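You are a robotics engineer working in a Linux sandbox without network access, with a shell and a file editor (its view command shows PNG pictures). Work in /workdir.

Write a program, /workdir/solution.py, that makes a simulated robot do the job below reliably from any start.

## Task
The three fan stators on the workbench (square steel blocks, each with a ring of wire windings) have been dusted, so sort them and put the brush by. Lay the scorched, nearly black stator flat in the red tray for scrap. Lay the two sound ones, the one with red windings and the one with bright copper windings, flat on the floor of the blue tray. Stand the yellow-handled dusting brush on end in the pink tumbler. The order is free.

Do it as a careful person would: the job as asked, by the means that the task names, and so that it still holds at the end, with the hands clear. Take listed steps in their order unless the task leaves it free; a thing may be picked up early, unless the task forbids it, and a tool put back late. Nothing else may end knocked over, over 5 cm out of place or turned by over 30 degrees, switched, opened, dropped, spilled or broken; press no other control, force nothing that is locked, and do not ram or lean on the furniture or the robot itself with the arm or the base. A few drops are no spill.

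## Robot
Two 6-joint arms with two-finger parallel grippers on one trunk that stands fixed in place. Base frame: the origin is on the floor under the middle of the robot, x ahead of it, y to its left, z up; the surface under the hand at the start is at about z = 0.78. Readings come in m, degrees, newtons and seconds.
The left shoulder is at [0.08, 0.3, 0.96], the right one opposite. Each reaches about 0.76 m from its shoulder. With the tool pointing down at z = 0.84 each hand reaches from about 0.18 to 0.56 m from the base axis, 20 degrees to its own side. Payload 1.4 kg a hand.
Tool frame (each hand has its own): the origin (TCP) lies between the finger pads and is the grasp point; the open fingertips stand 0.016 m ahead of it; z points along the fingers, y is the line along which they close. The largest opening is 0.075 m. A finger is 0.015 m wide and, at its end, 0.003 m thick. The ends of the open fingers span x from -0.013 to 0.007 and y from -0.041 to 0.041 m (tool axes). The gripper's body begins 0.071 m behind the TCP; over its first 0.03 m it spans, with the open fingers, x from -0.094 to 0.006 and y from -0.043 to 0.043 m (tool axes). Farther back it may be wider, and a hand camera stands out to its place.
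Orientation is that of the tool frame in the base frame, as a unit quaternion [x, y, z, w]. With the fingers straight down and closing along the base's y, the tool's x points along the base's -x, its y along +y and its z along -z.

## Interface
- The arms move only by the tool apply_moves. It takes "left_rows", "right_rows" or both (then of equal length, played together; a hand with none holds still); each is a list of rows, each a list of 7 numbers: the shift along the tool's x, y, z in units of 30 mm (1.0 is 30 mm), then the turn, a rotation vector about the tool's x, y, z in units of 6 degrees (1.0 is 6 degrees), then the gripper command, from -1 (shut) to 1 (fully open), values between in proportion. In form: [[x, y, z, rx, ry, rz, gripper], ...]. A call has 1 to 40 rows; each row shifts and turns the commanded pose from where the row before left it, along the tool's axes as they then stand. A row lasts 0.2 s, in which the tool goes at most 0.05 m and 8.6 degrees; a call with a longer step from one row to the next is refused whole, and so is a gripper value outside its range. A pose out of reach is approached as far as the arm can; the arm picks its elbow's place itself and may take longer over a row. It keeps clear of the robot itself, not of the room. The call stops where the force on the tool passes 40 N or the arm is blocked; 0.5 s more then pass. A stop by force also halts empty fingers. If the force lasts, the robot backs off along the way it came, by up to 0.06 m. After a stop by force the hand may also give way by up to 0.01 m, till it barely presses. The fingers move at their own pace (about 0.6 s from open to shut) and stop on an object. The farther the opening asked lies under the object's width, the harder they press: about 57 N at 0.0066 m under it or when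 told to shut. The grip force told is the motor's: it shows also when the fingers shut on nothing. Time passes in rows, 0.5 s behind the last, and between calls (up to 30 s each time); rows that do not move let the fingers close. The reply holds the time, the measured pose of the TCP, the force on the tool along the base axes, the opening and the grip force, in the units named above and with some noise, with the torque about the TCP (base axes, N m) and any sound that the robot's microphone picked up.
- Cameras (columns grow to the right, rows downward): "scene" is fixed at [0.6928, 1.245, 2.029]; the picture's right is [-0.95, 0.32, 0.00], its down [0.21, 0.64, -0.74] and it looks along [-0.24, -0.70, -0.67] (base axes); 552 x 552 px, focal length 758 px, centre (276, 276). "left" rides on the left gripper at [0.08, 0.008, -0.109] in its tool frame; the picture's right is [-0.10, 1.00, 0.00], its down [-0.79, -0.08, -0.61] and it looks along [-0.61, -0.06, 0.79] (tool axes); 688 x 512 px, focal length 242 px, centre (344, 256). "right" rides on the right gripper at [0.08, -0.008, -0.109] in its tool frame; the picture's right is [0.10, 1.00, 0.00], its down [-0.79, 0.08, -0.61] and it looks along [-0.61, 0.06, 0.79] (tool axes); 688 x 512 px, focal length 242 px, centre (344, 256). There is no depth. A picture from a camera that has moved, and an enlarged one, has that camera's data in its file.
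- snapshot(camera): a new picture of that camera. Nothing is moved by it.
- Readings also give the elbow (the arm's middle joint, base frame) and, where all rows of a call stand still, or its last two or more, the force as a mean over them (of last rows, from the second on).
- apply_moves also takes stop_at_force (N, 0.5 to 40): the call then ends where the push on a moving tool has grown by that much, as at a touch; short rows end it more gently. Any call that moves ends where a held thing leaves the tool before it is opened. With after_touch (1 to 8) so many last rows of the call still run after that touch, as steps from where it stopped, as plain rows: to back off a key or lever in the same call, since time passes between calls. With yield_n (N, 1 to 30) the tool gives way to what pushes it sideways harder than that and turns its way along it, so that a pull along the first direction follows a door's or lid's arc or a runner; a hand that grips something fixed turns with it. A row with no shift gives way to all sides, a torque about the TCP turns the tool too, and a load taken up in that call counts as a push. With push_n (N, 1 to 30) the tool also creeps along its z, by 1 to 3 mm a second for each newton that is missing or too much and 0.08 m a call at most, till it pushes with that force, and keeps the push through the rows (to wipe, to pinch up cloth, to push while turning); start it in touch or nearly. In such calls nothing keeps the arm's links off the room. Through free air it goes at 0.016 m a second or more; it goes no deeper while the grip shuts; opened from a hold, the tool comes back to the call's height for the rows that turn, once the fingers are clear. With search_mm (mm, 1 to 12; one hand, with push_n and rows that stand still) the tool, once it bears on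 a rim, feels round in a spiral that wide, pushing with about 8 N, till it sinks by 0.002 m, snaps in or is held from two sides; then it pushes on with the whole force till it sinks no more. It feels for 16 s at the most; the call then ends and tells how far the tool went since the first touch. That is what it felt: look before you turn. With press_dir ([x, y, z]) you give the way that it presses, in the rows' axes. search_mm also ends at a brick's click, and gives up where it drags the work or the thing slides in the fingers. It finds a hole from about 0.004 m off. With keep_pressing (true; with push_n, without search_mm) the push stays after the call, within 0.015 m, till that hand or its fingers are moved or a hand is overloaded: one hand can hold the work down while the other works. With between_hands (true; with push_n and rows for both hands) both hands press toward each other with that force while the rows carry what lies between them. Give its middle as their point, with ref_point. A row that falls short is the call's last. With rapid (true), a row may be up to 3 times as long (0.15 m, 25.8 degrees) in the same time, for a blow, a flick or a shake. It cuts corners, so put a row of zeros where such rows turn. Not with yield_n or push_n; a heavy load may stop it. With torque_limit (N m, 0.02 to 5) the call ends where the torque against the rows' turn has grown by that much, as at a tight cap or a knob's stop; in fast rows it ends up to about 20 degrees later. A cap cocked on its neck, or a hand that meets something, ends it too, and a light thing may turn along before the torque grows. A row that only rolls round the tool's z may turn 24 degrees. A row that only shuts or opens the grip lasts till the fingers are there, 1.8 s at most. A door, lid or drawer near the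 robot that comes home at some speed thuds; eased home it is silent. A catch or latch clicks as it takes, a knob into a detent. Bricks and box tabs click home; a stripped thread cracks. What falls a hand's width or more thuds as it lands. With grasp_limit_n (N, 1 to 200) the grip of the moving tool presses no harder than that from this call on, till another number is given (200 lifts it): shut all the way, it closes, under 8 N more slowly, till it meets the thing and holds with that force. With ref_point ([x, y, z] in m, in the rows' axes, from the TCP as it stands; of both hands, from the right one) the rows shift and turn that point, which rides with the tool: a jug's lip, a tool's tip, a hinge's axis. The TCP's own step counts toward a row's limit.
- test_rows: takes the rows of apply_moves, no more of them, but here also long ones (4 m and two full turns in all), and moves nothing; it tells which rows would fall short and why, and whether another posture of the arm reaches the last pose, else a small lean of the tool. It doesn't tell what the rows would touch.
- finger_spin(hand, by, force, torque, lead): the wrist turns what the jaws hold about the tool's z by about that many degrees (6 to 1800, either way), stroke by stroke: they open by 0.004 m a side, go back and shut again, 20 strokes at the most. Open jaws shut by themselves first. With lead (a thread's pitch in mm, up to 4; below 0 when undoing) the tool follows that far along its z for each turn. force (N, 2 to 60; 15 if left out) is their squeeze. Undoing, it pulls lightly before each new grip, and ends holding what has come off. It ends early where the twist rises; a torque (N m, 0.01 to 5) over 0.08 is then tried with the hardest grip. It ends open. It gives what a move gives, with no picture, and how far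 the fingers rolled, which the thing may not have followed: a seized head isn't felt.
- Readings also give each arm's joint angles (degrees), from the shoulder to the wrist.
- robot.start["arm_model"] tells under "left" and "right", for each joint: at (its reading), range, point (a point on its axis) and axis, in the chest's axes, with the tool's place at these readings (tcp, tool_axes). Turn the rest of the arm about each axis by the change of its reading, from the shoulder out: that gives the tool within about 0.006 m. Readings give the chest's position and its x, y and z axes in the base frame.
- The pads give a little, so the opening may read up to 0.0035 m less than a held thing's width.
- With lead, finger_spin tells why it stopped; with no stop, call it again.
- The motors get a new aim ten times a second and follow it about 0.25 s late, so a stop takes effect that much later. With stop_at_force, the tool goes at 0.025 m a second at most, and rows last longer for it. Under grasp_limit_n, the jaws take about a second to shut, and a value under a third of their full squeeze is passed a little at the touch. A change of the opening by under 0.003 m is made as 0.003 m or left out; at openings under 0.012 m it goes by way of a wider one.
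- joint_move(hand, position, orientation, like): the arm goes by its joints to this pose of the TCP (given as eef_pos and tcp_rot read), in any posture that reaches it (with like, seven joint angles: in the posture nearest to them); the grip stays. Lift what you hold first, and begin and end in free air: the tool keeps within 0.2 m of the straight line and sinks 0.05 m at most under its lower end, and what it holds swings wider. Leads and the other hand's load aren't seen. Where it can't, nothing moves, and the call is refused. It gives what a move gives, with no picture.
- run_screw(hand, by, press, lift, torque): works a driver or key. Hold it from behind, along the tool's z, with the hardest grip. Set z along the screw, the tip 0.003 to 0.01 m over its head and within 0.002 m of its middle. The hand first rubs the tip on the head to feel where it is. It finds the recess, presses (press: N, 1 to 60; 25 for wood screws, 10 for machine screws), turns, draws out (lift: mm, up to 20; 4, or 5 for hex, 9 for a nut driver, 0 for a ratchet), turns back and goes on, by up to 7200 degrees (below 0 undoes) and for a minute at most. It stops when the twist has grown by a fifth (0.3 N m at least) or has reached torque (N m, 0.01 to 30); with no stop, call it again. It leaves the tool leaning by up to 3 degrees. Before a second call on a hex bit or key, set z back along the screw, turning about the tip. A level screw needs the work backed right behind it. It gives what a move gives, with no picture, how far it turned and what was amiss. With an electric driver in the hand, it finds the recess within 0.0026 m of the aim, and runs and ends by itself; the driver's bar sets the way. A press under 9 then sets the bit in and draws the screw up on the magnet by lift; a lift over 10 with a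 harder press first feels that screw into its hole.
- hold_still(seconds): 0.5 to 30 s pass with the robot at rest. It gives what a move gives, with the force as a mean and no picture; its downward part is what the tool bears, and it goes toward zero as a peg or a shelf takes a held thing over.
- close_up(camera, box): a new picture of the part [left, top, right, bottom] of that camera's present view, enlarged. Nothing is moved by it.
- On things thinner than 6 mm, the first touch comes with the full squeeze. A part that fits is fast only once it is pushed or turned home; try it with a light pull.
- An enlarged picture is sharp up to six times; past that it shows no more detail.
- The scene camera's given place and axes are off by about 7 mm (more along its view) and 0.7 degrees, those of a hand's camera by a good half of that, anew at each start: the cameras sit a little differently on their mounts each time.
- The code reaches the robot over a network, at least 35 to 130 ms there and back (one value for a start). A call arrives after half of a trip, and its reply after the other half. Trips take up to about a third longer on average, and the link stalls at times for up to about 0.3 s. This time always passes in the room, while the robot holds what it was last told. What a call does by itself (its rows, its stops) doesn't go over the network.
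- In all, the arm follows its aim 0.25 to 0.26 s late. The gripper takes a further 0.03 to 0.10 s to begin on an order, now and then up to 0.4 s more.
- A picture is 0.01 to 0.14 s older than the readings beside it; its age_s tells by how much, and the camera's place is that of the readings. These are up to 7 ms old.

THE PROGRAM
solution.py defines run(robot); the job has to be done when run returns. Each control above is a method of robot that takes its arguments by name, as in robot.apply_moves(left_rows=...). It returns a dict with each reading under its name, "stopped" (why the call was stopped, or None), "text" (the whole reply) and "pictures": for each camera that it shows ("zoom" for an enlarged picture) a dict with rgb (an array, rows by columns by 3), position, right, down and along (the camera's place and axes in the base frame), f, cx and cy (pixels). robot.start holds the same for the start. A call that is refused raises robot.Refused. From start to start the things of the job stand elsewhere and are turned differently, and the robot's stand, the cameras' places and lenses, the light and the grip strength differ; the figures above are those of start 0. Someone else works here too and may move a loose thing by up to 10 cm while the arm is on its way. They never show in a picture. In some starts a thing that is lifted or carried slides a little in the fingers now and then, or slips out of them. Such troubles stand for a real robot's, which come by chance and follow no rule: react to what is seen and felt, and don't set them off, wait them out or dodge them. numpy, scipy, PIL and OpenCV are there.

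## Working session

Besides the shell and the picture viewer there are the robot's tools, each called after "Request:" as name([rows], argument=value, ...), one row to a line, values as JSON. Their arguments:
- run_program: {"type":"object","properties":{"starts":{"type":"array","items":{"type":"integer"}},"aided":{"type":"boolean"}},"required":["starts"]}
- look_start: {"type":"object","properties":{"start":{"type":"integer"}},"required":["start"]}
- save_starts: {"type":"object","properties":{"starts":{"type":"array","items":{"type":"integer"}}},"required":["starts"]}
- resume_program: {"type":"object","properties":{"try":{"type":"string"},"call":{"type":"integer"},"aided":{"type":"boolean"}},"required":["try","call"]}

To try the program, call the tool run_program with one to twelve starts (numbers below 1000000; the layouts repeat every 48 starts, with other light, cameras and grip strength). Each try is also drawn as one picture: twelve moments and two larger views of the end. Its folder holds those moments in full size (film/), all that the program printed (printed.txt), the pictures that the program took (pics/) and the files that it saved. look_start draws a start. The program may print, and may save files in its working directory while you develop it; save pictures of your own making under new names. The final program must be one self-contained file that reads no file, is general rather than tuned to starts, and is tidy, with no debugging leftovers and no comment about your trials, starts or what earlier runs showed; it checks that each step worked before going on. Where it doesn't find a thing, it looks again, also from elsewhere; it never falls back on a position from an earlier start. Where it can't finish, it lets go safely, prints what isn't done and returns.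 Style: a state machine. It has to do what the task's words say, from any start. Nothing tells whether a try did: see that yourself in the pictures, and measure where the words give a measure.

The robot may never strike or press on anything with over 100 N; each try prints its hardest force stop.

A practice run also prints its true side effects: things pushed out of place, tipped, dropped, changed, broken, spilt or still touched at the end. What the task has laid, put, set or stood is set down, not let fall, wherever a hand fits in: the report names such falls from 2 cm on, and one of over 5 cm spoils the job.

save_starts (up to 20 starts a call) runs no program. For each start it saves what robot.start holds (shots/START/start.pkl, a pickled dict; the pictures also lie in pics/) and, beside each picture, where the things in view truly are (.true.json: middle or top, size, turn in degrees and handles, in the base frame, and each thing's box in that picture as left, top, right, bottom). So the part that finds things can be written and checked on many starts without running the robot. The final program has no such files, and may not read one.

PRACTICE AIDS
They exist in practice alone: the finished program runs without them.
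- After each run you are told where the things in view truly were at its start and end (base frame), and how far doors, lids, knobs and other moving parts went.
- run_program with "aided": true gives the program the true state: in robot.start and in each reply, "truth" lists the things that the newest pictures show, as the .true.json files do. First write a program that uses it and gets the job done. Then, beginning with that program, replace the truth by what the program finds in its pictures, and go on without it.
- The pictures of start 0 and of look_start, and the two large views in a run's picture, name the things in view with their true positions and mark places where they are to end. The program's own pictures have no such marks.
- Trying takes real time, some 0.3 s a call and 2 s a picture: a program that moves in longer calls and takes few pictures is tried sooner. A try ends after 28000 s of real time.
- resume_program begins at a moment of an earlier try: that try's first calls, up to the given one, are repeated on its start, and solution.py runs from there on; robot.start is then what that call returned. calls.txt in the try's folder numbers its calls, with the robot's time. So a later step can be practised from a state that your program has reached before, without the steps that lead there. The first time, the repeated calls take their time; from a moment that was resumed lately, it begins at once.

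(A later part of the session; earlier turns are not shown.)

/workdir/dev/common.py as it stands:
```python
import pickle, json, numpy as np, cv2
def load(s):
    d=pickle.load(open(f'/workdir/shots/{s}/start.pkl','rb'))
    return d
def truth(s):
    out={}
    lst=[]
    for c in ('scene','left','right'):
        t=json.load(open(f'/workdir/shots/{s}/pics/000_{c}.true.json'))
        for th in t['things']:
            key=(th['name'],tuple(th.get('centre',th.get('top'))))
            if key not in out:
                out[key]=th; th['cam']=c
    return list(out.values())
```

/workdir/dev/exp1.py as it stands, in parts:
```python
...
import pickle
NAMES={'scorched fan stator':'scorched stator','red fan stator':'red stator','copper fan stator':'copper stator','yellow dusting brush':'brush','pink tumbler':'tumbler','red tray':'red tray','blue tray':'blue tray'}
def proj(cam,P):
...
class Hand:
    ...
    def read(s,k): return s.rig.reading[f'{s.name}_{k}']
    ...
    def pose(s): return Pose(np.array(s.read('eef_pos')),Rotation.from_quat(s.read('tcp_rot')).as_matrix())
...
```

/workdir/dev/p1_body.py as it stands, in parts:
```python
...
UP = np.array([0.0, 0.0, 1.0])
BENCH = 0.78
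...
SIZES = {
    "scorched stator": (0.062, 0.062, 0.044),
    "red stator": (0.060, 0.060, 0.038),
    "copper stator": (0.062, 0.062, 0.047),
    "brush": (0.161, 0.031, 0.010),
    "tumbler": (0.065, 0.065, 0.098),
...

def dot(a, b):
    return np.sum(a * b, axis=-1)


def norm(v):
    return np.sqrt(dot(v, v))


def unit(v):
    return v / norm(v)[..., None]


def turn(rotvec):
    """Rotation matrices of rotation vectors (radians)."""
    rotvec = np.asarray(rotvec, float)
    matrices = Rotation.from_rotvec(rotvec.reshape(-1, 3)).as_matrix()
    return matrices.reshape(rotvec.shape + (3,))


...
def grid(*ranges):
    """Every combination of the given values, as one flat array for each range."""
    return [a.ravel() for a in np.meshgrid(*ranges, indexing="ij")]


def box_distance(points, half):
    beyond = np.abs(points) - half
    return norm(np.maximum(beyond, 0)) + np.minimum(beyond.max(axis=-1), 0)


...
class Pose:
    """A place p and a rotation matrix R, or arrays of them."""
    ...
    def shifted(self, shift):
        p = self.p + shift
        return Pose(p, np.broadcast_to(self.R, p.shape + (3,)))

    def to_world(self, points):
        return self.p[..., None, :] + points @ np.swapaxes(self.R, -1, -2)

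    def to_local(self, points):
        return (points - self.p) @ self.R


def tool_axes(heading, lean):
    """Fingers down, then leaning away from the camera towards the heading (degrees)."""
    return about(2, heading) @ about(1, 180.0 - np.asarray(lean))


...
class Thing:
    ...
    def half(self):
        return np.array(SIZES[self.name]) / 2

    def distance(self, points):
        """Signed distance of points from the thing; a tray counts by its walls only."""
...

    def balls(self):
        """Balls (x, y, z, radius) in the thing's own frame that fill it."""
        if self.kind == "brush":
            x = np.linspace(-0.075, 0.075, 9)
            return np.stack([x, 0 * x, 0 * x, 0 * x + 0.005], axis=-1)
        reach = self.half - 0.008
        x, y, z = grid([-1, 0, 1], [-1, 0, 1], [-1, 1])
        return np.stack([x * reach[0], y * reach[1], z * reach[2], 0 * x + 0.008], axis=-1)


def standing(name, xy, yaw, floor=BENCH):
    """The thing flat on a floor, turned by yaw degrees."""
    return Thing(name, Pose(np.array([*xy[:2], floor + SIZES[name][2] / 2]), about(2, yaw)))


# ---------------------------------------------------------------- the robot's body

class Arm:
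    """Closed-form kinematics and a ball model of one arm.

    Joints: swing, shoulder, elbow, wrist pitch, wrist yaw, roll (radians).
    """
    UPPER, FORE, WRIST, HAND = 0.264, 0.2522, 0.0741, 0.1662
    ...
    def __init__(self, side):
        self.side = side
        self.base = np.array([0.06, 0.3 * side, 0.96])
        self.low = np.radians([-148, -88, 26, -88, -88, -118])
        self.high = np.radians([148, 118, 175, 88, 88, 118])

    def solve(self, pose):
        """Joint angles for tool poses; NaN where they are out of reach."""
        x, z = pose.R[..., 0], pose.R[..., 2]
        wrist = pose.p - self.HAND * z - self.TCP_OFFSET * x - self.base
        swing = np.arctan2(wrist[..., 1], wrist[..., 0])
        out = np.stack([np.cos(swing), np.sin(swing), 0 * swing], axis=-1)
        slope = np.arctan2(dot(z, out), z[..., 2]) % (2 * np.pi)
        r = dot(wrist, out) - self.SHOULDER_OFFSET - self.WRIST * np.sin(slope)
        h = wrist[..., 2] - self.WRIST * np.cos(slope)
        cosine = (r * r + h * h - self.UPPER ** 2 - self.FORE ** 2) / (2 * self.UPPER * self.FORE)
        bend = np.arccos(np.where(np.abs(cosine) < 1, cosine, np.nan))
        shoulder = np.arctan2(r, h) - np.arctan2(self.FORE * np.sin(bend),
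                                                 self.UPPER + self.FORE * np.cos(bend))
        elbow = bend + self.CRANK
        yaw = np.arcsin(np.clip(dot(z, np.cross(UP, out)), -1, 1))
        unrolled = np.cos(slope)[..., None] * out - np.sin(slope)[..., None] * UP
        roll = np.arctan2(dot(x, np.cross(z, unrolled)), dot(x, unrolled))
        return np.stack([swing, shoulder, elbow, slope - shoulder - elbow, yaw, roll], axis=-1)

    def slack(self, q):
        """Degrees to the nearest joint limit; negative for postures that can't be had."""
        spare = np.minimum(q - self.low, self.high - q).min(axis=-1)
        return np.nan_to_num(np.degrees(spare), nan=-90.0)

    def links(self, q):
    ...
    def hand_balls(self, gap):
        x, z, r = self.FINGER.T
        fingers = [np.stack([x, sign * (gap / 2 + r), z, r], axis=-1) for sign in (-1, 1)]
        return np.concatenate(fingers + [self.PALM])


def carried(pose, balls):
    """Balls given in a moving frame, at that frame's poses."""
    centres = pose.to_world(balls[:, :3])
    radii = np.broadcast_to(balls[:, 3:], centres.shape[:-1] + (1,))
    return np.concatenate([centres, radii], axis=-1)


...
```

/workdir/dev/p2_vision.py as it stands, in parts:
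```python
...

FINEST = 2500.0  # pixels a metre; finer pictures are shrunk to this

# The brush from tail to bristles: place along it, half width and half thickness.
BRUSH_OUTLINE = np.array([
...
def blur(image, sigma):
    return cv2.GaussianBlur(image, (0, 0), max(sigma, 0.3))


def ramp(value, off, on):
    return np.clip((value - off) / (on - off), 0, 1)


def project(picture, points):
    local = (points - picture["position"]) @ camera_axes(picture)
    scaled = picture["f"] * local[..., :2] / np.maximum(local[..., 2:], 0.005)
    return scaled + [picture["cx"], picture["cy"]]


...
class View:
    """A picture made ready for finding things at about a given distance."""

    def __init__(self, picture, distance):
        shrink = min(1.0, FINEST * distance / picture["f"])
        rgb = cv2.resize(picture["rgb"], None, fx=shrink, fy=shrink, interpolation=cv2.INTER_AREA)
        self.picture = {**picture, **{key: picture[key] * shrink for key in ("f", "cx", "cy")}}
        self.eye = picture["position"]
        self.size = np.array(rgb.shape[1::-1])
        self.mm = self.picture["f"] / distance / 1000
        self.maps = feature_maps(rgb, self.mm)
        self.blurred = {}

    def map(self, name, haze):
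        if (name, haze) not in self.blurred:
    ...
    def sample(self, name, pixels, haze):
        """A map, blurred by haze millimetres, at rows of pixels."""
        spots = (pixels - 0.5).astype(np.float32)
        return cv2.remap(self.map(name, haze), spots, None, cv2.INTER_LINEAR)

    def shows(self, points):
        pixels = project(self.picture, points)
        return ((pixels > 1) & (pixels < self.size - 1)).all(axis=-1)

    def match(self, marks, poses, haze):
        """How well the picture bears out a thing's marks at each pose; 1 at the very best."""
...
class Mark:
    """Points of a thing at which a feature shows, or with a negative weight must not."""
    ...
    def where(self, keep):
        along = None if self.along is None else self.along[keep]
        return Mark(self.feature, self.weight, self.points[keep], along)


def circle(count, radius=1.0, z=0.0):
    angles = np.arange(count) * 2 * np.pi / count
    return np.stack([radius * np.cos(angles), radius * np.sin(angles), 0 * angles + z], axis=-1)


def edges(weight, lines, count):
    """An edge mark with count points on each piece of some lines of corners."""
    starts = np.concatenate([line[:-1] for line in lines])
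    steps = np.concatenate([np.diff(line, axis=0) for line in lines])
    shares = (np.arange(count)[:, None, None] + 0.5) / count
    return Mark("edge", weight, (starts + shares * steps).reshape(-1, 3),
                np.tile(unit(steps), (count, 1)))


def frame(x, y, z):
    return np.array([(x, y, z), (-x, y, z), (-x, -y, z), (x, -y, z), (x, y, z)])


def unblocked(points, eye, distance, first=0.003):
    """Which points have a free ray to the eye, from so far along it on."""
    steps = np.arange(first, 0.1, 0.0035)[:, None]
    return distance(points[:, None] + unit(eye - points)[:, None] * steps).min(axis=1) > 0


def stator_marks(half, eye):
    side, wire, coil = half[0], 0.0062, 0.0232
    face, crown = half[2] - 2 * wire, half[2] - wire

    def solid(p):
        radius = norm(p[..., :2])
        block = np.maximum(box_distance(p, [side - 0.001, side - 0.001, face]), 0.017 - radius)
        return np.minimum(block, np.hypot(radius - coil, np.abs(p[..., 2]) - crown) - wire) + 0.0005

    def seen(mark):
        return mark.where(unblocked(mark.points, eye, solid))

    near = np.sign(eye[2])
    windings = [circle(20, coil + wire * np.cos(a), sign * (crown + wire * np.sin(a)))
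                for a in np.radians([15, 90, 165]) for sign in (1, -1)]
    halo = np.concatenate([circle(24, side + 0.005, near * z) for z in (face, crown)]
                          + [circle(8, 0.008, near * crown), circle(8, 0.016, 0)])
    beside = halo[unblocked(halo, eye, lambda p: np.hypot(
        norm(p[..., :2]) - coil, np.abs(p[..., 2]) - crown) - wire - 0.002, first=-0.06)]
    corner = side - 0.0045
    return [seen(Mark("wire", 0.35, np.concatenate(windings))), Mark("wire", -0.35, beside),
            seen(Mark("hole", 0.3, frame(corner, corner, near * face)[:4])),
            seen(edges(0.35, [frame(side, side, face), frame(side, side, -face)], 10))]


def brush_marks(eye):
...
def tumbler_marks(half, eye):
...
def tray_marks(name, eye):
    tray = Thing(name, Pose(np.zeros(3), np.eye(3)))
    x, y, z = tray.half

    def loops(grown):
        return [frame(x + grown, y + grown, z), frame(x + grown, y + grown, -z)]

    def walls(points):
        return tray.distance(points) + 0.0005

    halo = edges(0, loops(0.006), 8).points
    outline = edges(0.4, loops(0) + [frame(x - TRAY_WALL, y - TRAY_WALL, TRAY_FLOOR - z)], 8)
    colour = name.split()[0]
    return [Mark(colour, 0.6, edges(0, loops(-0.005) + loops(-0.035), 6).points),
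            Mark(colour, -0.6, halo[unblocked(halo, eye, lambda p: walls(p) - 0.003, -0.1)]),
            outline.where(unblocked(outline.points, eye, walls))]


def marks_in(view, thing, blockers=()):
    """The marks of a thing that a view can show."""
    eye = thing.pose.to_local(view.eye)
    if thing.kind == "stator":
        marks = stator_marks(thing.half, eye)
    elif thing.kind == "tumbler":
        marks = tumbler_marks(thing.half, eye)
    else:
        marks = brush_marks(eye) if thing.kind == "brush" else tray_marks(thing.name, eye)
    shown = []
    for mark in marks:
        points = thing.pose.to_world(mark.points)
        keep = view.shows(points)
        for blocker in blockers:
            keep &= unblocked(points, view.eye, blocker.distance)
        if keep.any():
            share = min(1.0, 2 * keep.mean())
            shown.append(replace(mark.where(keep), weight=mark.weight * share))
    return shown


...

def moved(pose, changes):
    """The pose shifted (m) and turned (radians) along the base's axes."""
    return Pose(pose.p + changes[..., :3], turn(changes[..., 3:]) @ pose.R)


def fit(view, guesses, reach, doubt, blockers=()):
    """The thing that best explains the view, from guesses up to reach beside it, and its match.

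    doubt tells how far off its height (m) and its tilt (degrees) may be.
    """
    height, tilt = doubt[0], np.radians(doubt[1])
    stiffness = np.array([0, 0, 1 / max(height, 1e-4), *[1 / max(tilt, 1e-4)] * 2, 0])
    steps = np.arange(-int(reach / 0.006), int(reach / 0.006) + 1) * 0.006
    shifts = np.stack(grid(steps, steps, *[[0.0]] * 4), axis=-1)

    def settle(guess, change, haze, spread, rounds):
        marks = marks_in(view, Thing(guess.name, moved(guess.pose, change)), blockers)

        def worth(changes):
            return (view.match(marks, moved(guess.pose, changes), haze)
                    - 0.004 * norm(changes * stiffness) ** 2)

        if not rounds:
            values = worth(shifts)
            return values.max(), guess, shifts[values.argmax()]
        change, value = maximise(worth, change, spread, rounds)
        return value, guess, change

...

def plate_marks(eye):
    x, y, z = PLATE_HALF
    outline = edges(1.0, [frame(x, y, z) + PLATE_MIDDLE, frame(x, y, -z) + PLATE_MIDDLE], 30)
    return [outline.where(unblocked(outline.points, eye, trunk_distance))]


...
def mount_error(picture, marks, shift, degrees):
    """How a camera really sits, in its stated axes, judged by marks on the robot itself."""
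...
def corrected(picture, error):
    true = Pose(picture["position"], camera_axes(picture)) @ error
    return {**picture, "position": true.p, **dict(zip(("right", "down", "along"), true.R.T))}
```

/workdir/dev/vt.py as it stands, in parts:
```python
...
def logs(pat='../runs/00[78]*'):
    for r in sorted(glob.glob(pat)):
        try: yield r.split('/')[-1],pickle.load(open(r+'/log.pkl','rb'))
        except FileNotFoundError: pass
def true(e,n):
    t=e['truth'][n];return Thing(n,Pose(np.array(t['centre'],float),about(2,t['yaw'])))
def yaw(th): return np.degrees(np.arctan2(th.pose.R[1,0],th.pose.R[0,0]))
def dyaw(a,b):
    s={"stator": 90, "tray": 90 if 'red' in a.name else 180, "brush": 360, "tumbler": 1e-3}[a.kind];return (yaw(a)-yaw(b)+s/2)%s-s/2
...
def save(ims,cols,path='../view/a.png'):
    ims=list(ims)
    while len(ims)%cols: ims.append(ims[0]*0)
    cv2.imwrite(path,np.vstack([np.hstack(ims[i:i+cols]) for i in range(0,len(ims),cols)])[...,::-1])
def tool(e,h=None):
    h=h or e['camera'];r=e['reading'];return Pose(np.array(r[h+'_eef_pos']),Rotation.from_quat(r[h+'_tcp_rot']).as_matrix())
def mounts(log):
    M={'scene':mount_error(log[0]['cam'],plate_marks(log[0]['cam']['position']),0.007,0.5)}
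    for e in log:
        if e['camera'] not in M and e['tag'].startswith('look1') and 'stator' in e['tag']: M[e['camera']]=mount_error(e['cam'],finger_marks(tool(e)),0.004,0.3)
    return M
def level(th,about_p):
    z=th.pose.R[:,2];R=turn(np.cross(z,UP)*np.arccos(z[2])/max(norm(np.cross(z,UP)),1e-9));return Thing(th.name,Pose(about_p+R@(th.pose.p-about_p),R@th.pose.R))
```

View /workdir/view/a.png

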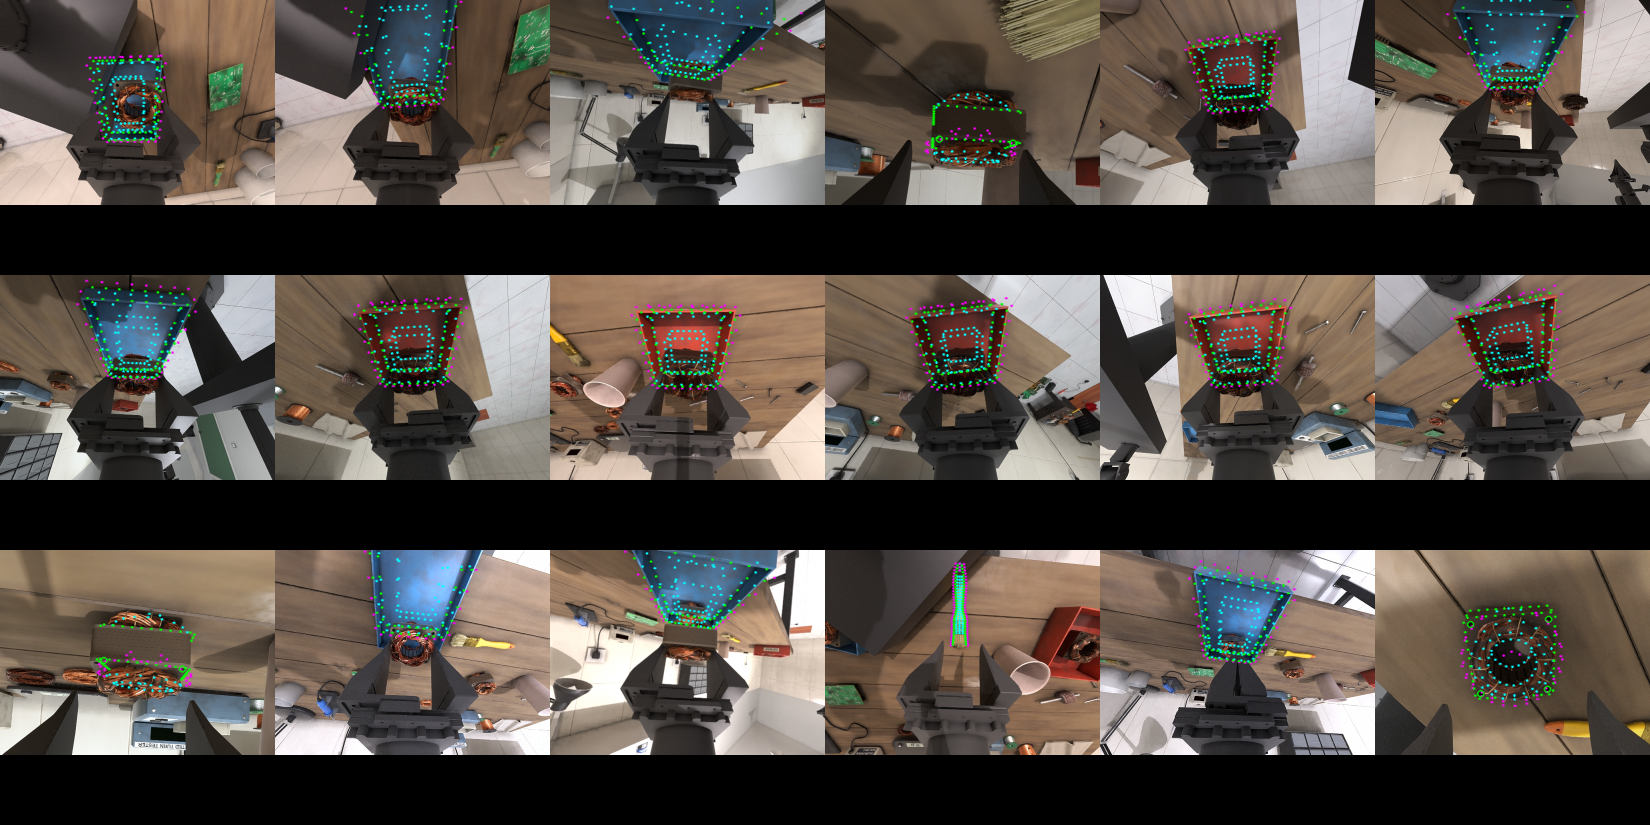

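```bash
cd /workdir/dev; python3 - <<'E'
s=open('p1_body.py').read()
s=s.replace('''        """Joint angles for tool poses; NaN where they are out of reach."""''','''        """Joint angles for tool poses; out of reach, the elbow ends past its limit."""''')
s=s.replace("bend = np.arccos(np.where(np.abs(cosine) < 1, cosine, np.nan))","bend = np.arccos(np.clip(cosine, -1, 1))")
s=s.replace('''        spare = np.minimum(q - self.low, self.high - q).min(axis=-1)
        return np.nan_to_num(np.degrees(spare), nan=-90.0)
''','''        return np.degrees(np.minimum(q - self.low, self.high - q).min(axis=-1))
''')
s=s.replace("[-148, -88, 26, -88, -88, -118]","[-148, -88, 34, -88, -88, -118]")
s=s.replace('''def tool_axes(heading, lean):''','''def moved(pose, changes):
    """The pose shifted (m) and turned (radians) along the base's axes."""
    return Pose(pose.p + changes[..., :3], turn(changes[..., 3:]) @ pose.R)


def change_between(start, end):
    """The shift and turn by which one pose is moved to another."""
    return np.concatenate([end.p - start.p, Rotation.from_matrix(end.R @ start.R.T).as_rotvec()])


def maximise(worth, start, spread, rounds, count=100):
    """Evolution strategy: the best of some rounds of trials spread about a start."""
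    rng = np.random.default_rng(0)
    mean, shape = np.array(start, float), np.diag(spread)
    best, best_worth = mean, -np.inf
    for _ in range(rounds):
        trials = mean + rng.normal(size=(count, len(shape))) @ shape
        trials[0], trials[1] = best, mean
        values = worth(trials)
        elite = trials[np.argsort(-values)[:count // 7]]
        best, best_worth = elite[0], values.max()
        shape = (elite - 0.5 * (mean + elite.mean(axis=0))) / np.sqrt(len(elite))
        mean = elite.mean(axis=0)
    return best, best_worth


def tool_axes(heading, lean):''')
s=s.replace('''def dot(a, b):
    return np.sum(a * b, axis=-1)
''','''def dot(a, b):
    return np.einsum("...i,...i->...", a, b)
''')
s=s.replace('''    beyond = np.abs(points) - half
    return norm(np.maximum(beyond, 0)) + np.minimum(beyond.max(axis=-1), 0)
''','''    beyond = [np.abs(points[..., i]) - size for i, size in enumerate(half)]
    outside = np.sqrt(sum(np.maximum(gap, 0) ** 2 for gap in beyond))
    return outside + np.minimum(np.maximum.reduce(beyond), 0)
''')
s=s.replace('''    def balls(self):
        """Balls (x, y, z, radius) in the thing's own frame that fill it."""
        if self.kind == "brush":
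            x = np.linspace(-0.075, 0.075, 9)
            return np.stack([x, 0 * x, 0 * x, 0 * x + 0.005], axis=-1)
        reach = self.half - 0.008
        x, y, z = grid([-1, 0, 1], [-1, 0, 1], [-1, 1])
        return np.stack([x * reach[0], y * reach[1], z * reach[2], 0 * x + 0.008], axis=-1)
''','''    def balls(self):
        """Balls (x, y, z, radius) in the thing's own frame that stand for its outside."""
        if self.kind == "brush":
            x = np.linspace(-0.0755, 0.0755, 9)
            return np.stack([x, 0 * x, 0 * x, 0 * x + 0.005], axis=-1)
        side, ring = self.half[0] - 0.009, self.half[2] - 0.009
        centres = [frame(side, side, 0)[:4], circle(8, side, ring), circle(8, side, -ring)]
        return np.insert(np.concatenate(centres), 3, 0.009, axis=1)

    @property
    def bottom(self):
        """The height of its lowest point."""
        balls = carried(self.pose, self.balls())
        return (balls[..., 2] - balls[..., 3]).min(axis=-1)

    def resting(self, floor):
        """The thing raised or lowered till it touches a floor."""
        return Thing(self.name, self.pose.shifted(np.multiply.outer(floor - self.bottom, UP)))

    def spun(self, degrees, axis=UP):
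        return Thing(self.name, Pose(self.pose.p, turn(np.radians(degrees) * axis) @ self.pose.R))
''')
s=s.replace('''def box_distance(points, half):''','''def circle(count, radius=1.0, z=0.0):
    angles = np.arange(count) * 2 * np.pi / count
    return np.stack([radius * np.cos(angles), radius * np.sin(angles), 0 * angles + z], axis=-1)


def frame(x, y, z):
    """The corners of a level rectangle, the first one twice."""
    return np.array([(x, y, z), (-x, y, z), (-x, -y, z), (x, -y, z), (x, y, z)])


def box_distance(points, half):''')
s+='''

def sight_room(points, eye, balls):
    """How far the line from each point to the eye stays outside a set of balls."""
    rays = unit(eye - points)[..., None, :]
    offsets = balls[..., None, :, :3] - points[..., None, :]
    nearest = np.maximum(dot(offsets, rays), 0)[..., None] * rays
    return (norm(offsets - nearest) - balls[..., None, :, 3]).min(axis=-1)
'''
open('p1_body.py','w').write(s)

s=open('p2_vision.py').read()
def cut(s,a,b):
    i=s.index(a);j=s.index(b,i);return s[:i]+s[j:]
s=cut(s,'def circle(','def edges(')
s=cut(s,'def frame(','def unblocked(')
s=s.replace('''def unblocked(points, eye, distance, first=0.003):
    """Which points have a free ray to the eye, from so far along it on."""
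    steps = np.arange(first, 0.1, 0.0035)[:, None]
''','''def unblocked(points, eye, distance, first=0.003, last=0.07):
    """Which points have a ray to the eye that is free over a stretch of it."""
    steps = np.arange(first, last, 0.0035)[:, None]
''')
s=s.replace('''    corner = side - 0.0045
    return [seen(Mark("wire", 0.35, np.concatenate(windings))), Mark("wire", -0.35, beside),
            seen(Mark("hole", 0.3, frame(corner, corner, near * face)[:4])),
            seen(edges(0.35, [frame(side, side, face), frame(side, side, -face)], 10))]
''','''    corner, across = side - 0.0045, unit(np.cross(eye, UP))
    flanks = [corner * np.sign(way) + 0.0045 * way + np.outer([-face, face], UP)
              for way in (across, -across)]
    facing = ramp(abs(unit(eye)[2]), 0.15, 0.45)
    return [seen(Mark("wire", 0.35, np.concatenate(windings))), Mark("wire", -0.35, beside),
            seen(Mark("hole", 0.3 * facing, frame(corner, corner, near * face)[:4])),
            seen(edges(0.35, [frame(side, side, face), frame(side, side, -face)], 10)),
            edges(0.3 * (1 - facing), flanks, 6)]
''')
s=s.replace("unblocked(halo, eye, lambda p: walls(p) - 0.003, -0.1)","unblocked(halo, eye, lambda p: walls(p) - 0.003, -0.12, 0.12)")
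s=s.replace("outline.where(unblocked(outline.points, eye, walls))","outline.where(unblocked(outline.points, eye, walls, last=0.12))")
i=s.index('def marks_in(');j=s.index('def plate_marks(')
s=s[:i]+'''def marks_in(view, thing):
    """The marks of a thing that a view can show; one mostly hidden counts for less."""
    eye = thing.pose.to_local(view.eye)
    if thing.kind == "stator":
        marks = stator_marks(thing.half, eye)
    elif thing.kind == "tumbler":
        marks = tumbler_marks(thing.half, eye)
    else:
        marks = brush_marks(eye) if thing.kind == "brush" else tray_marks(thing.name, eye)
    shown = []
    for mark in marks:
        if mark.feature == "edge":
            mark = mark.where(np.abs(dot(mark.along, unit(eye - mark.points))) < 0.93)
        keep = view.shows(thing.pose.to_world(mark.points))
        if keep.any() and mark.weight:
            share = min(1.0, 2.5 * keep.mean())
            shown.append(replace(mark.where(keep), weight=mark.weight * share))
    return shown


@dataclass
class Doubt:
    """How far a guess may be off: sideways at most and as a rule, in height (m), tilt and spin (degrees)."""
    reach: float
    side: float
    height: float
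    tilt: float
    spin: float


def fit(view, guesses, doubt, axes=np.eye(3)):
    """The thing that best explains the view, and its match; the doubt holds along the given axes."""
    tilt, spin = np.radians([doubt.tilt, doubt.spin])
    likely = np.array([doubt.side, doubt.side, doubt.height, tilt, tilt, spin])
    spread = np.minimum(likely, [0.004, 0.004, 0.008, 0.12, 0.12, 0.12])
    steps = np.arange(-int(doubt.reach / 0.006), int(doubt.reach / 0.006) + 1) * 0.006
    shifts = np.stack(grid(steps, steps, *[[0.0]] * 4), axis=-1)

    def changed(guess, changes):
        along_base = np.concatenate([changes[..., :3] @ axes.T, changes[..., 3:] @ axes.T], axis=-1)
        return Thing(guess.name, moved(guess.pose, along_base))

    def improve(guess, change, haze, narrowing):
        marks = marks_in(view, changed(guess, change))

        def worth(changes):
            oddness = np.log1p((changes / (2 * likely + 1e-9)) ** 2).sum(axis=-1)
            return view.match(marks, changed(guess, changes).pose, haze) - 0.02 * oddness

        if narrowing is None:
            values = worth(shifts)
            return values.max(), guess, shifts[values.argmax()]
        change, value = maximise(worth, change, spread * narrowing, 8)
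        return value, guess, change

    found = [(0, guess, np.zeros(6)) for guess in guesses]
    for haze, narrowing, keep in ((4.0, None, 7), (1.5, 1.0, 2), (0.5, 0.4, 1), (0.3, 0.15, 1)):
        found = [improve(guess, change, haze, narrowing) for _, guess, change in found]
        found = sorted(found, key=lambda result: -result[0])[:keep]
    thing = changed(*found[0][1:])
    return thing, view.match(marks_in(view, thing), thing.pose[None], 0.5)[0]


'''+s[j:]
s=s.replace('''    def __init__(self, picture, distance):
''','''    def __init__(self, picture, distance, things=(), balls=None):
''')
s=s.replace('''    """A picture made ready for finding things at about a given distance."""''','''    """A picture made ready for finding things at about a distance, behind some things and balls."""''')
s=s.replace('''        self.blurred = {}
''','''        self.blurred = {}
        self.things, self.balls = things, balls
''')
s=s.replace('''        return ((pixels > 1) & (pixels < self.size - 1)).all(axis=-1)
''','''        shown = ((pixels > 1) & (pixels < self.size - 1)).all(axis=-1)
        for thing in self.things:
            shown &= unblocked(points, self.eye, thing.distance, last=0.15)
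        if self.balls is not None:
            shown &= sight_room(points, self.eye, self.balls) > 0.004
        return shown
''')
open('p2_vision.py','w').write(s)
E
cat >> vt.py <<'E'
def turned_copies(thing):
    span = {"stator": 90, "tray": 180, "brush": 360, "tumbler": 1}[thing.kind]
    return [thing.spun(y) for y in np.arange(0, span, 15.0)]
def own_balls(e):
    T=tool(e);b=carried(T,Arm(1).hand_balls(e['reading'][e['camera']+'_finger_gap']));return b[:-3]
E
cat > t22.py <<'E'
from vt import *
ims=[];rng=np.random.default_rng(0);stat={}
for r,log in logs():
    M=mounts(log);out=[];last=None
    for e in log:
        tag=e['tag'].split()[0]
        if e['camera']=='scene' or tag not in('look1','look2','over') or e['camera'] not in M: continue
        for n,z in e['zoom'].items():
            if n=='tumbler': continue
            res=[]
            for z in ([z,e['cam']] if 'stator' in n else [e['cam']]):
                z=corrected(z,M[e['camera']]);T=true(e,n)
                bl=[Thing('copper stator',Pose(tool(e).p,true(e,e['tag'][5:]).pose.R))] if 'tray' in n else []
                v=View(z,norm(T.pose.p-z['position']),bl,own_balls(e))
                th,sc=fit(v,[T.spun(a) for a in(-4,4.)],Doubt(0.03,0.008,0.007,3,4));L=level(th,tool(e).p);res.append((sc,L))
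            if 'stator' in n:
                stat.setdefault('zoom-vs-plain',[]).append([res[0][0],res[1][0],norm(res[0][1].pose.p-res[1][1].pose.p)*1000])
                if tag=='look2': stat.setdefault('look2-1',[]).append([norm(a[1].pose.p-b[1].pose.p)*1000 for a,b in zip(res,prev)])
                prev=res
            if 'tray' in n: out.append(f"{n[:3]} {sc:.2f} {((L.pose.p-T.pose.p)*1000).round().astype(int)} y{dyaw(L,T):.0f} t{np.degrees(th.pose.R[:2,2]).round().astype(int)}")
    print(r,' | '.join(out))
for k,v in stat.items(): print(k,np.percentile(v,[0,10,50,90,100],axis=0).T.round(2).tolist())
E
time python3 t22.py | tr -s ' '
```

```text
007_start49 red 0.96 [-1 -1 4] y0 t[-2 0] | blu 0.88 [6 0 4] y-1 t[0 1] | blu 0.91 [ 1 -1 1] y-1 t[0 0]
008_start48 red 0.96 [8 5 1] y0 t[1 0] | blu 0.92 [10 0 -4] y-5 t[2 0] | blu 0.92 [ 3 -2 2] y-5 t[2 0]
008_start58 red 0.97 [-1 -1 1] y5 t[ 0 -1] | blu 0.83 [-20 -2 -4] y5 t[2 0] | blu 0.67 [-5 -6 -4] y4 t[5 3]
008_start71 red 0.90 [-2 -5 3] y-3 t[1 2] | blu 0.91 [4 1 4] y2 t[-1 -3] | blu 0.75 [-5 -1 -1] y2 t[1 0]
008_start75 red 0.95 [ 4 -2 2] y5 t[ 1 -1] | blu 0.95 [-2 3 -4] y0 t[1 0] | blu 0.75 [ 6 5 -1] y1 t[ 2 -2]
008_start84 red 0.96 [4 3 0] y-0 t[0 0] | blu 0.76 [ 0 11 -2] y3 t[0 5] | blu 0.97 [ 7 -1 -4] y3 t[-1 1]
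008_start89 red 0.95 [ 0 -1 1] y-1 t[ 2 -1] | blu 0.95 [11 1 6] y-2 t[-1 1] | blu 0.58 [ -6 -14 10] y-4 t[ 4 -1]
zoom-vs-plain [[0.58, 0.63, 0.67, 0.73, 0.74], [0.28, 0.46, 0.52, 0.66, 0.73], [0.54, 0.76, 1.88, 3.93, 10.49]]
look2-1 [[0.57, 0.83, 2.11, 3.35, 4.47], [0.6, 1.17, 2.47, 6.03, 11.59]]
real	0m18.161s
user	0m16.239s
sys	0m0.873s
```

```bash
cd /workdir/dev; cat >> p2_vision.py <<'E'


def spots(view, name, count):
    """The places on the bench that look most like a thing from afar, best first."""
    feature, width = LOOKS[name.split()[-1] if "stator" in name else name]
    x, y = np.meshgrid(np.arange(-0.15, 0.9, 0.01), np.arange(-0.7, 0.7, 0.01))
    points = np.stack([x, y, 0 * x + BENCH + 0.9 * SIZES[name][2]], axis=-1)
    pixels = project(view.picture, points)
    look = view.sample(feature, pixels, 4.0)
    peaks = blur(look, width / 0.04) - blur(look, width / 0.015)
    peaks[(peaks < cv2.dilate(peaks, np.ones((7, 7)))) | (points[..., 0] < 0.2) & (np.abs(y) < 0.4)] = 0
    order = np.argsort(-peaks, axis=None)[:count]
    return points.reshape(-1, 3)[order[peaks.flat[order] > 0.03]]
E
python3 - <<'E'
s=open('/workdir/dev/p2_vision.py').read()
s=s.replace('''# The brush from tail''','''# The feature by which each thing is spotted from afar, and the width of its patch.
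LOOKS = {"stator": ("wire", 0.06), "brush": ("yellow", 0.06), "tumbler": ("pink", 0.06),
         "red tray": ("red", 0.14), "blue tray": ("blue", 0.16)}

# The brush from tail''')
open('/workdir/dev/p2_vision.py','w').write(s)
E
cat > t23.py <<'E'
from vt import *
from common import *
from exp1 import NAMES
R={};ims=[]
items=[(s,load(s)['pictures']['scene'],{NAMES[t['name']]:np.array(t['centre']) for t in truth(s) if t['name'] in NAMES and 'centre' in t},{NAMES.get(t['name']) for t in json.load(open(f'../shots/{s}/pics/000_scene.true.json'))['things']}) for s in range(48)]
for s,pic,T,vis in items:
    pic=corrected(pic,mount_error(pic,plate_marks(pic['position']),0.007,0.5));v=View(pic,norm(pic['position']-[.45,0,.8]))
    for n,p in T.items():
        if n not in vis: continue
        S=spots(v,n,12);d=norm((S-p)[:,:2]) if len(S) else np.array([9.]);ok=np.flatnonzero(d<(0.06 if 'tray' in n or n=='brush' else 0.035))
        R.setdefault(n,[]).append((s,ok[0] if len(ok) else -1,int(d.min()*1000)))
        if not len(ok):
            u,w=project(pic,p).astype(int);c=cv2.getRectSubPix(pic['rgb'],(90,90),(float(u),float(w)));c=cv2.resize(c,(180,180));cv2.putText(c,f'{s} {n}',(2,12),0,.45,(0,255,0));ims.append(c)
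for n,v in R.items(): v=np.array(v);print(n,len(v),'ranks',np.bincount(v[:,1]+1),'dist',np.percentile(v[v[:,1]>=0,2],[50,90,100]))
save(ims,9)
C={}
for r,log in logs():
    M=mounts(log)
    for e in log:
        tag=e['tag'].split()[0]
        if tag not in('survey','look1','end') or e['camera'] not in M: continue
        for n,z in e['zoom'].items():
            if 'stator' not in n or e['truth'][n]['tilt']>5: continue
            z=corrected(z,M[e['camera']]);T=true(e,n);v=View(z,norm(T.pose.p-z['position']));sc=[]
            for m in ('scorched stator','red stator','copper stator'):
                g=standing(m,T.pose.p+(T.pose.p-z['position'])/(T.pose.p-z['position'])[2]*(SIZES[m][2]-SIZES[n][2]),yaw(T));th,s=fit(v,[g],Doubt(0.02,0.02,0,0,5) if e['camera']=='scene' else Doubt(0.03,0.01,0.007,3,5));sc.append(s)
            px=project(v.picture,th.pose.to_world(marks_in(v,th)[0].points))[None];viv=v.sample('vivid',px,1.0);hue=v.sample('hue',px,1.0)
            C.setdefault(n,[]).append([viv.mean(),(viv*hue).sum()/viv.sum(),sc[0]-sc[1],sc[2]-sc[1],sc[2]-sc[0]])
for k,v in C.items(): print(k,len(v),np.percentile(v,[0,50,100],axis=0).T.round(2).tolist())
E
time python3 t23.py
```

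```text
scorched stator 48 ranks [ 1  7  9 16  6  6  2  1] dist [18.  24.4 28. ]
red stator 48 ranks [ 2 15 16  8  3  2  2] dist [13.  18.5 22. ]
copper stator 48 ranks [ 1 19 14  9  4  1] dist [15. 22. 25.]
brush 48 ranks [ 1 47] dist [16.  28.4 50. ]
tumbler 48 ranks [ 2 46] dist [ 7.5 13.  15. ]
red tray 48 ranks [ 5 42  1] dist [28.  50.4 57. ]
blue tray 48 ranks [ 7 41] dist [25. 40. 55.]
scorched stator 20 [[0.35, 0.45, 0.7], [0.12, 0.14, 0.3], [0.02, 0.15, 0.24], [0.0, 0.09, 0.2], [-0.07, -0.05, -0.0]]
red stator 19 [[0.36, 0.62, 0.78], [0.24, 0.28, 0.3], [-0.31, -0.18, 0.02], [-0.33, -0.22, 0.01], [-0.06, -0.01, 0.02]]
copper stator 20 [[0.52, 0.66, 0.74], [0.09, 0.11, 0.15], [-0.04, 0.16, 0.23], [0.01, 0.15, 0.24], [-0.04, -0.01, 0.07]]
real	0m19.282s
user	0m18.402s
sys	0m0.536s
```

View /workdir/view/a.png

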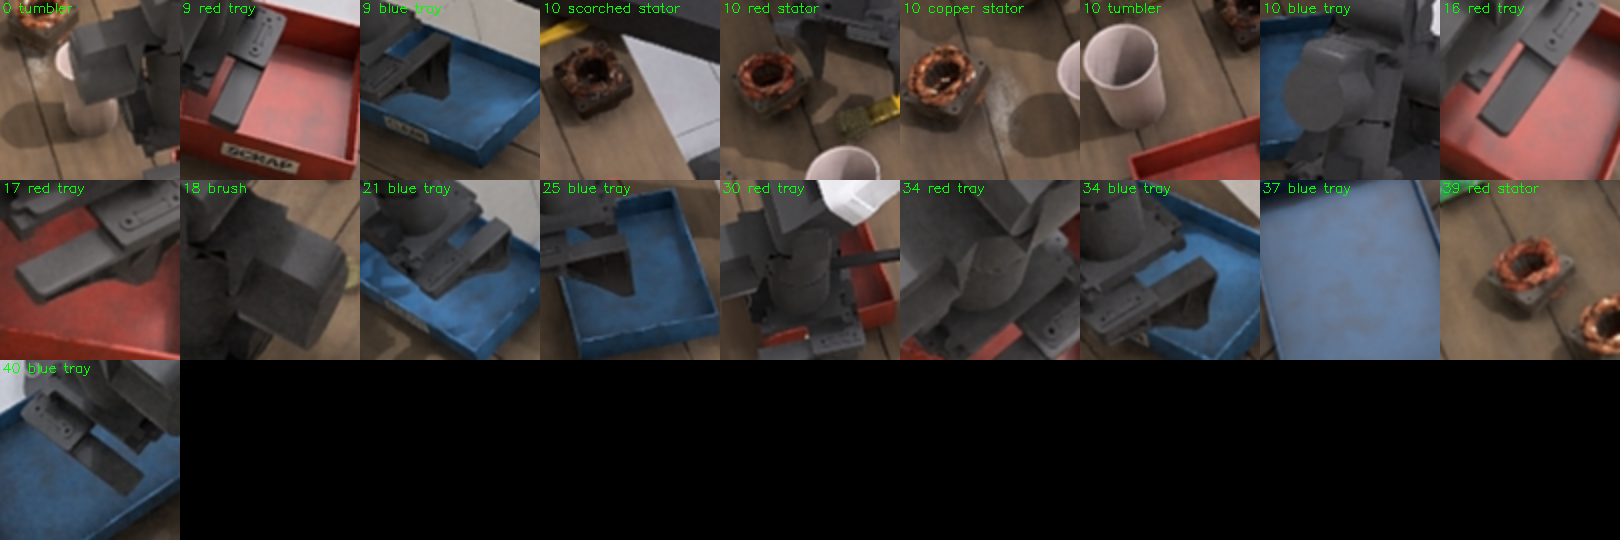

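```bash
cd /workdir/dev; cat > t24.py <<'E'
from vt import *
C={}
for r,log in logs():
    M=mounts(log)
    for e in log:
        tag=e['tag'].split()[0]
        if tag not in('survey','look1','end') or e['camera'] not in M: continue
        for n,z in e['zoom'].items():
            if 'stator' not in n or e['truth'][n]['tilt']>5: continue
            z=corrected(z,M[e['camera']]);T=true(e,n);v=View(z,norm(T.pose.p-z['position']))
            th,s=fit(v,[T],Doubt(0.02,0.02,0,0,5) if e['camera']=='scene' else Doubt(0.03,0.01,0.007,3,5))
            L=np.log(blur(z['rgb'].astype(np.float32),1)+8)
            def at(P):
                p=project(z,th.pose.to_world(P));ok=(p>0).all(1)&(p<L.shape[1::-1]).all(1);p=p[ok].astype(int);return L[p[:,1],p[:,0]]
            h=th.half;ring=at(np.concatenate([circle(60,r,h[2]-dz) for r,dz in((.020,.001),(.023,0),(.026,.001))]));wood=at(np.concatenate([circle(60,r,-h[2]) for r in(.06,.07,.08)]))
            c=h[0]-.002;face=at(np.array([(sx*a,sy*b,h[2]-.0124) for sx in(-1,1) for sy in(-1,1) for a,b in((c,.02),(.02,c),(c,.022),(.022,c))]))
            w=np.median(wood,0)
            C.setdefault((n,tag),[]).append([np.median(ring[:,0])-w[0],np.median(ring[:,0]),np.median(face[:,1])-w[1],np.median(face[:,1]),np.median(ring[:,0]-ring[:,2]),np.median(face[:,0]-face[:,2])])
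print('ringR-wood ringR face-wood face ringR-B faceR-B')
for k,v in sorted(C.items()): print(k,len(v),np.percentile(v,[0,100],axis=0).T.round(2).tolist())
E
time python3 t24.py
```

```text
ringR-wood ringR face-wood face ringR-B faceR-B
('copper stator', 'end') 6 [[-0.02, 0.77], [4.85, 5.06], [-0.01, 0.38], [4.65, 5.12], [0.63, 0.83], [0.2, 0.28]]
('copper stator', 'look1') 7 [[-0.16, 0.18], [4.73, 5.14], [-0.28, 0.05], [4.44, 4.92], [0.61, 0.96], [0.16, 0.52]]
('copper stator', 'survey') 7 [[-0.09, 0.06], [4.87, 5.19], [-0.05, 0.25], [4.86, 5.11], [0.69, 0.81], [0.16, 0.25]]
('red stator', 'end') 5 [[0.55, 0.66], [4.87, 5.04], [0.39, 0.66], [4.8, 5.07], [0.68, 0.88], [0.16, 0.39]]
('red stator', 'look1') 7 [[-0.1, 0.16], [4.53, 5.21], [-0.03, 0.46], [4.54, 5.18], [0.75, 0.91], [0.07, 0.54]]
('red stator', 'survey') 7 [[-0.08, 0.15], [4.99, 5.2], [0.09, 0.51], [4.88, 5.3], [0.64, 0.82], [0.08, 0.19]]
('scorched stator', 'end') 6 [[-0.45, -0.01], [4.51, 4.9], [-0.54, 0.77], [4.27, 4.85], [0.43, 0.6], [0.21, 0.34]]
('scorched stator', 'look1') 7 [[-0.66, -0.31], [4.24, 4.51], [-0.61, -0.4], [3.99, 4.19], [0.54, 0.72], [0.3, 0.5]]
('scorched stator', 'survey') 7 [[-0.61, -0.45], [4.43, 4.75], [-0.65, -0.23], [4.26, 4.67], [0.42, 0.57], [0.22, 0.36]]
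real	0m8.613s
user	0m7.904s
sys	0m0.407s
```

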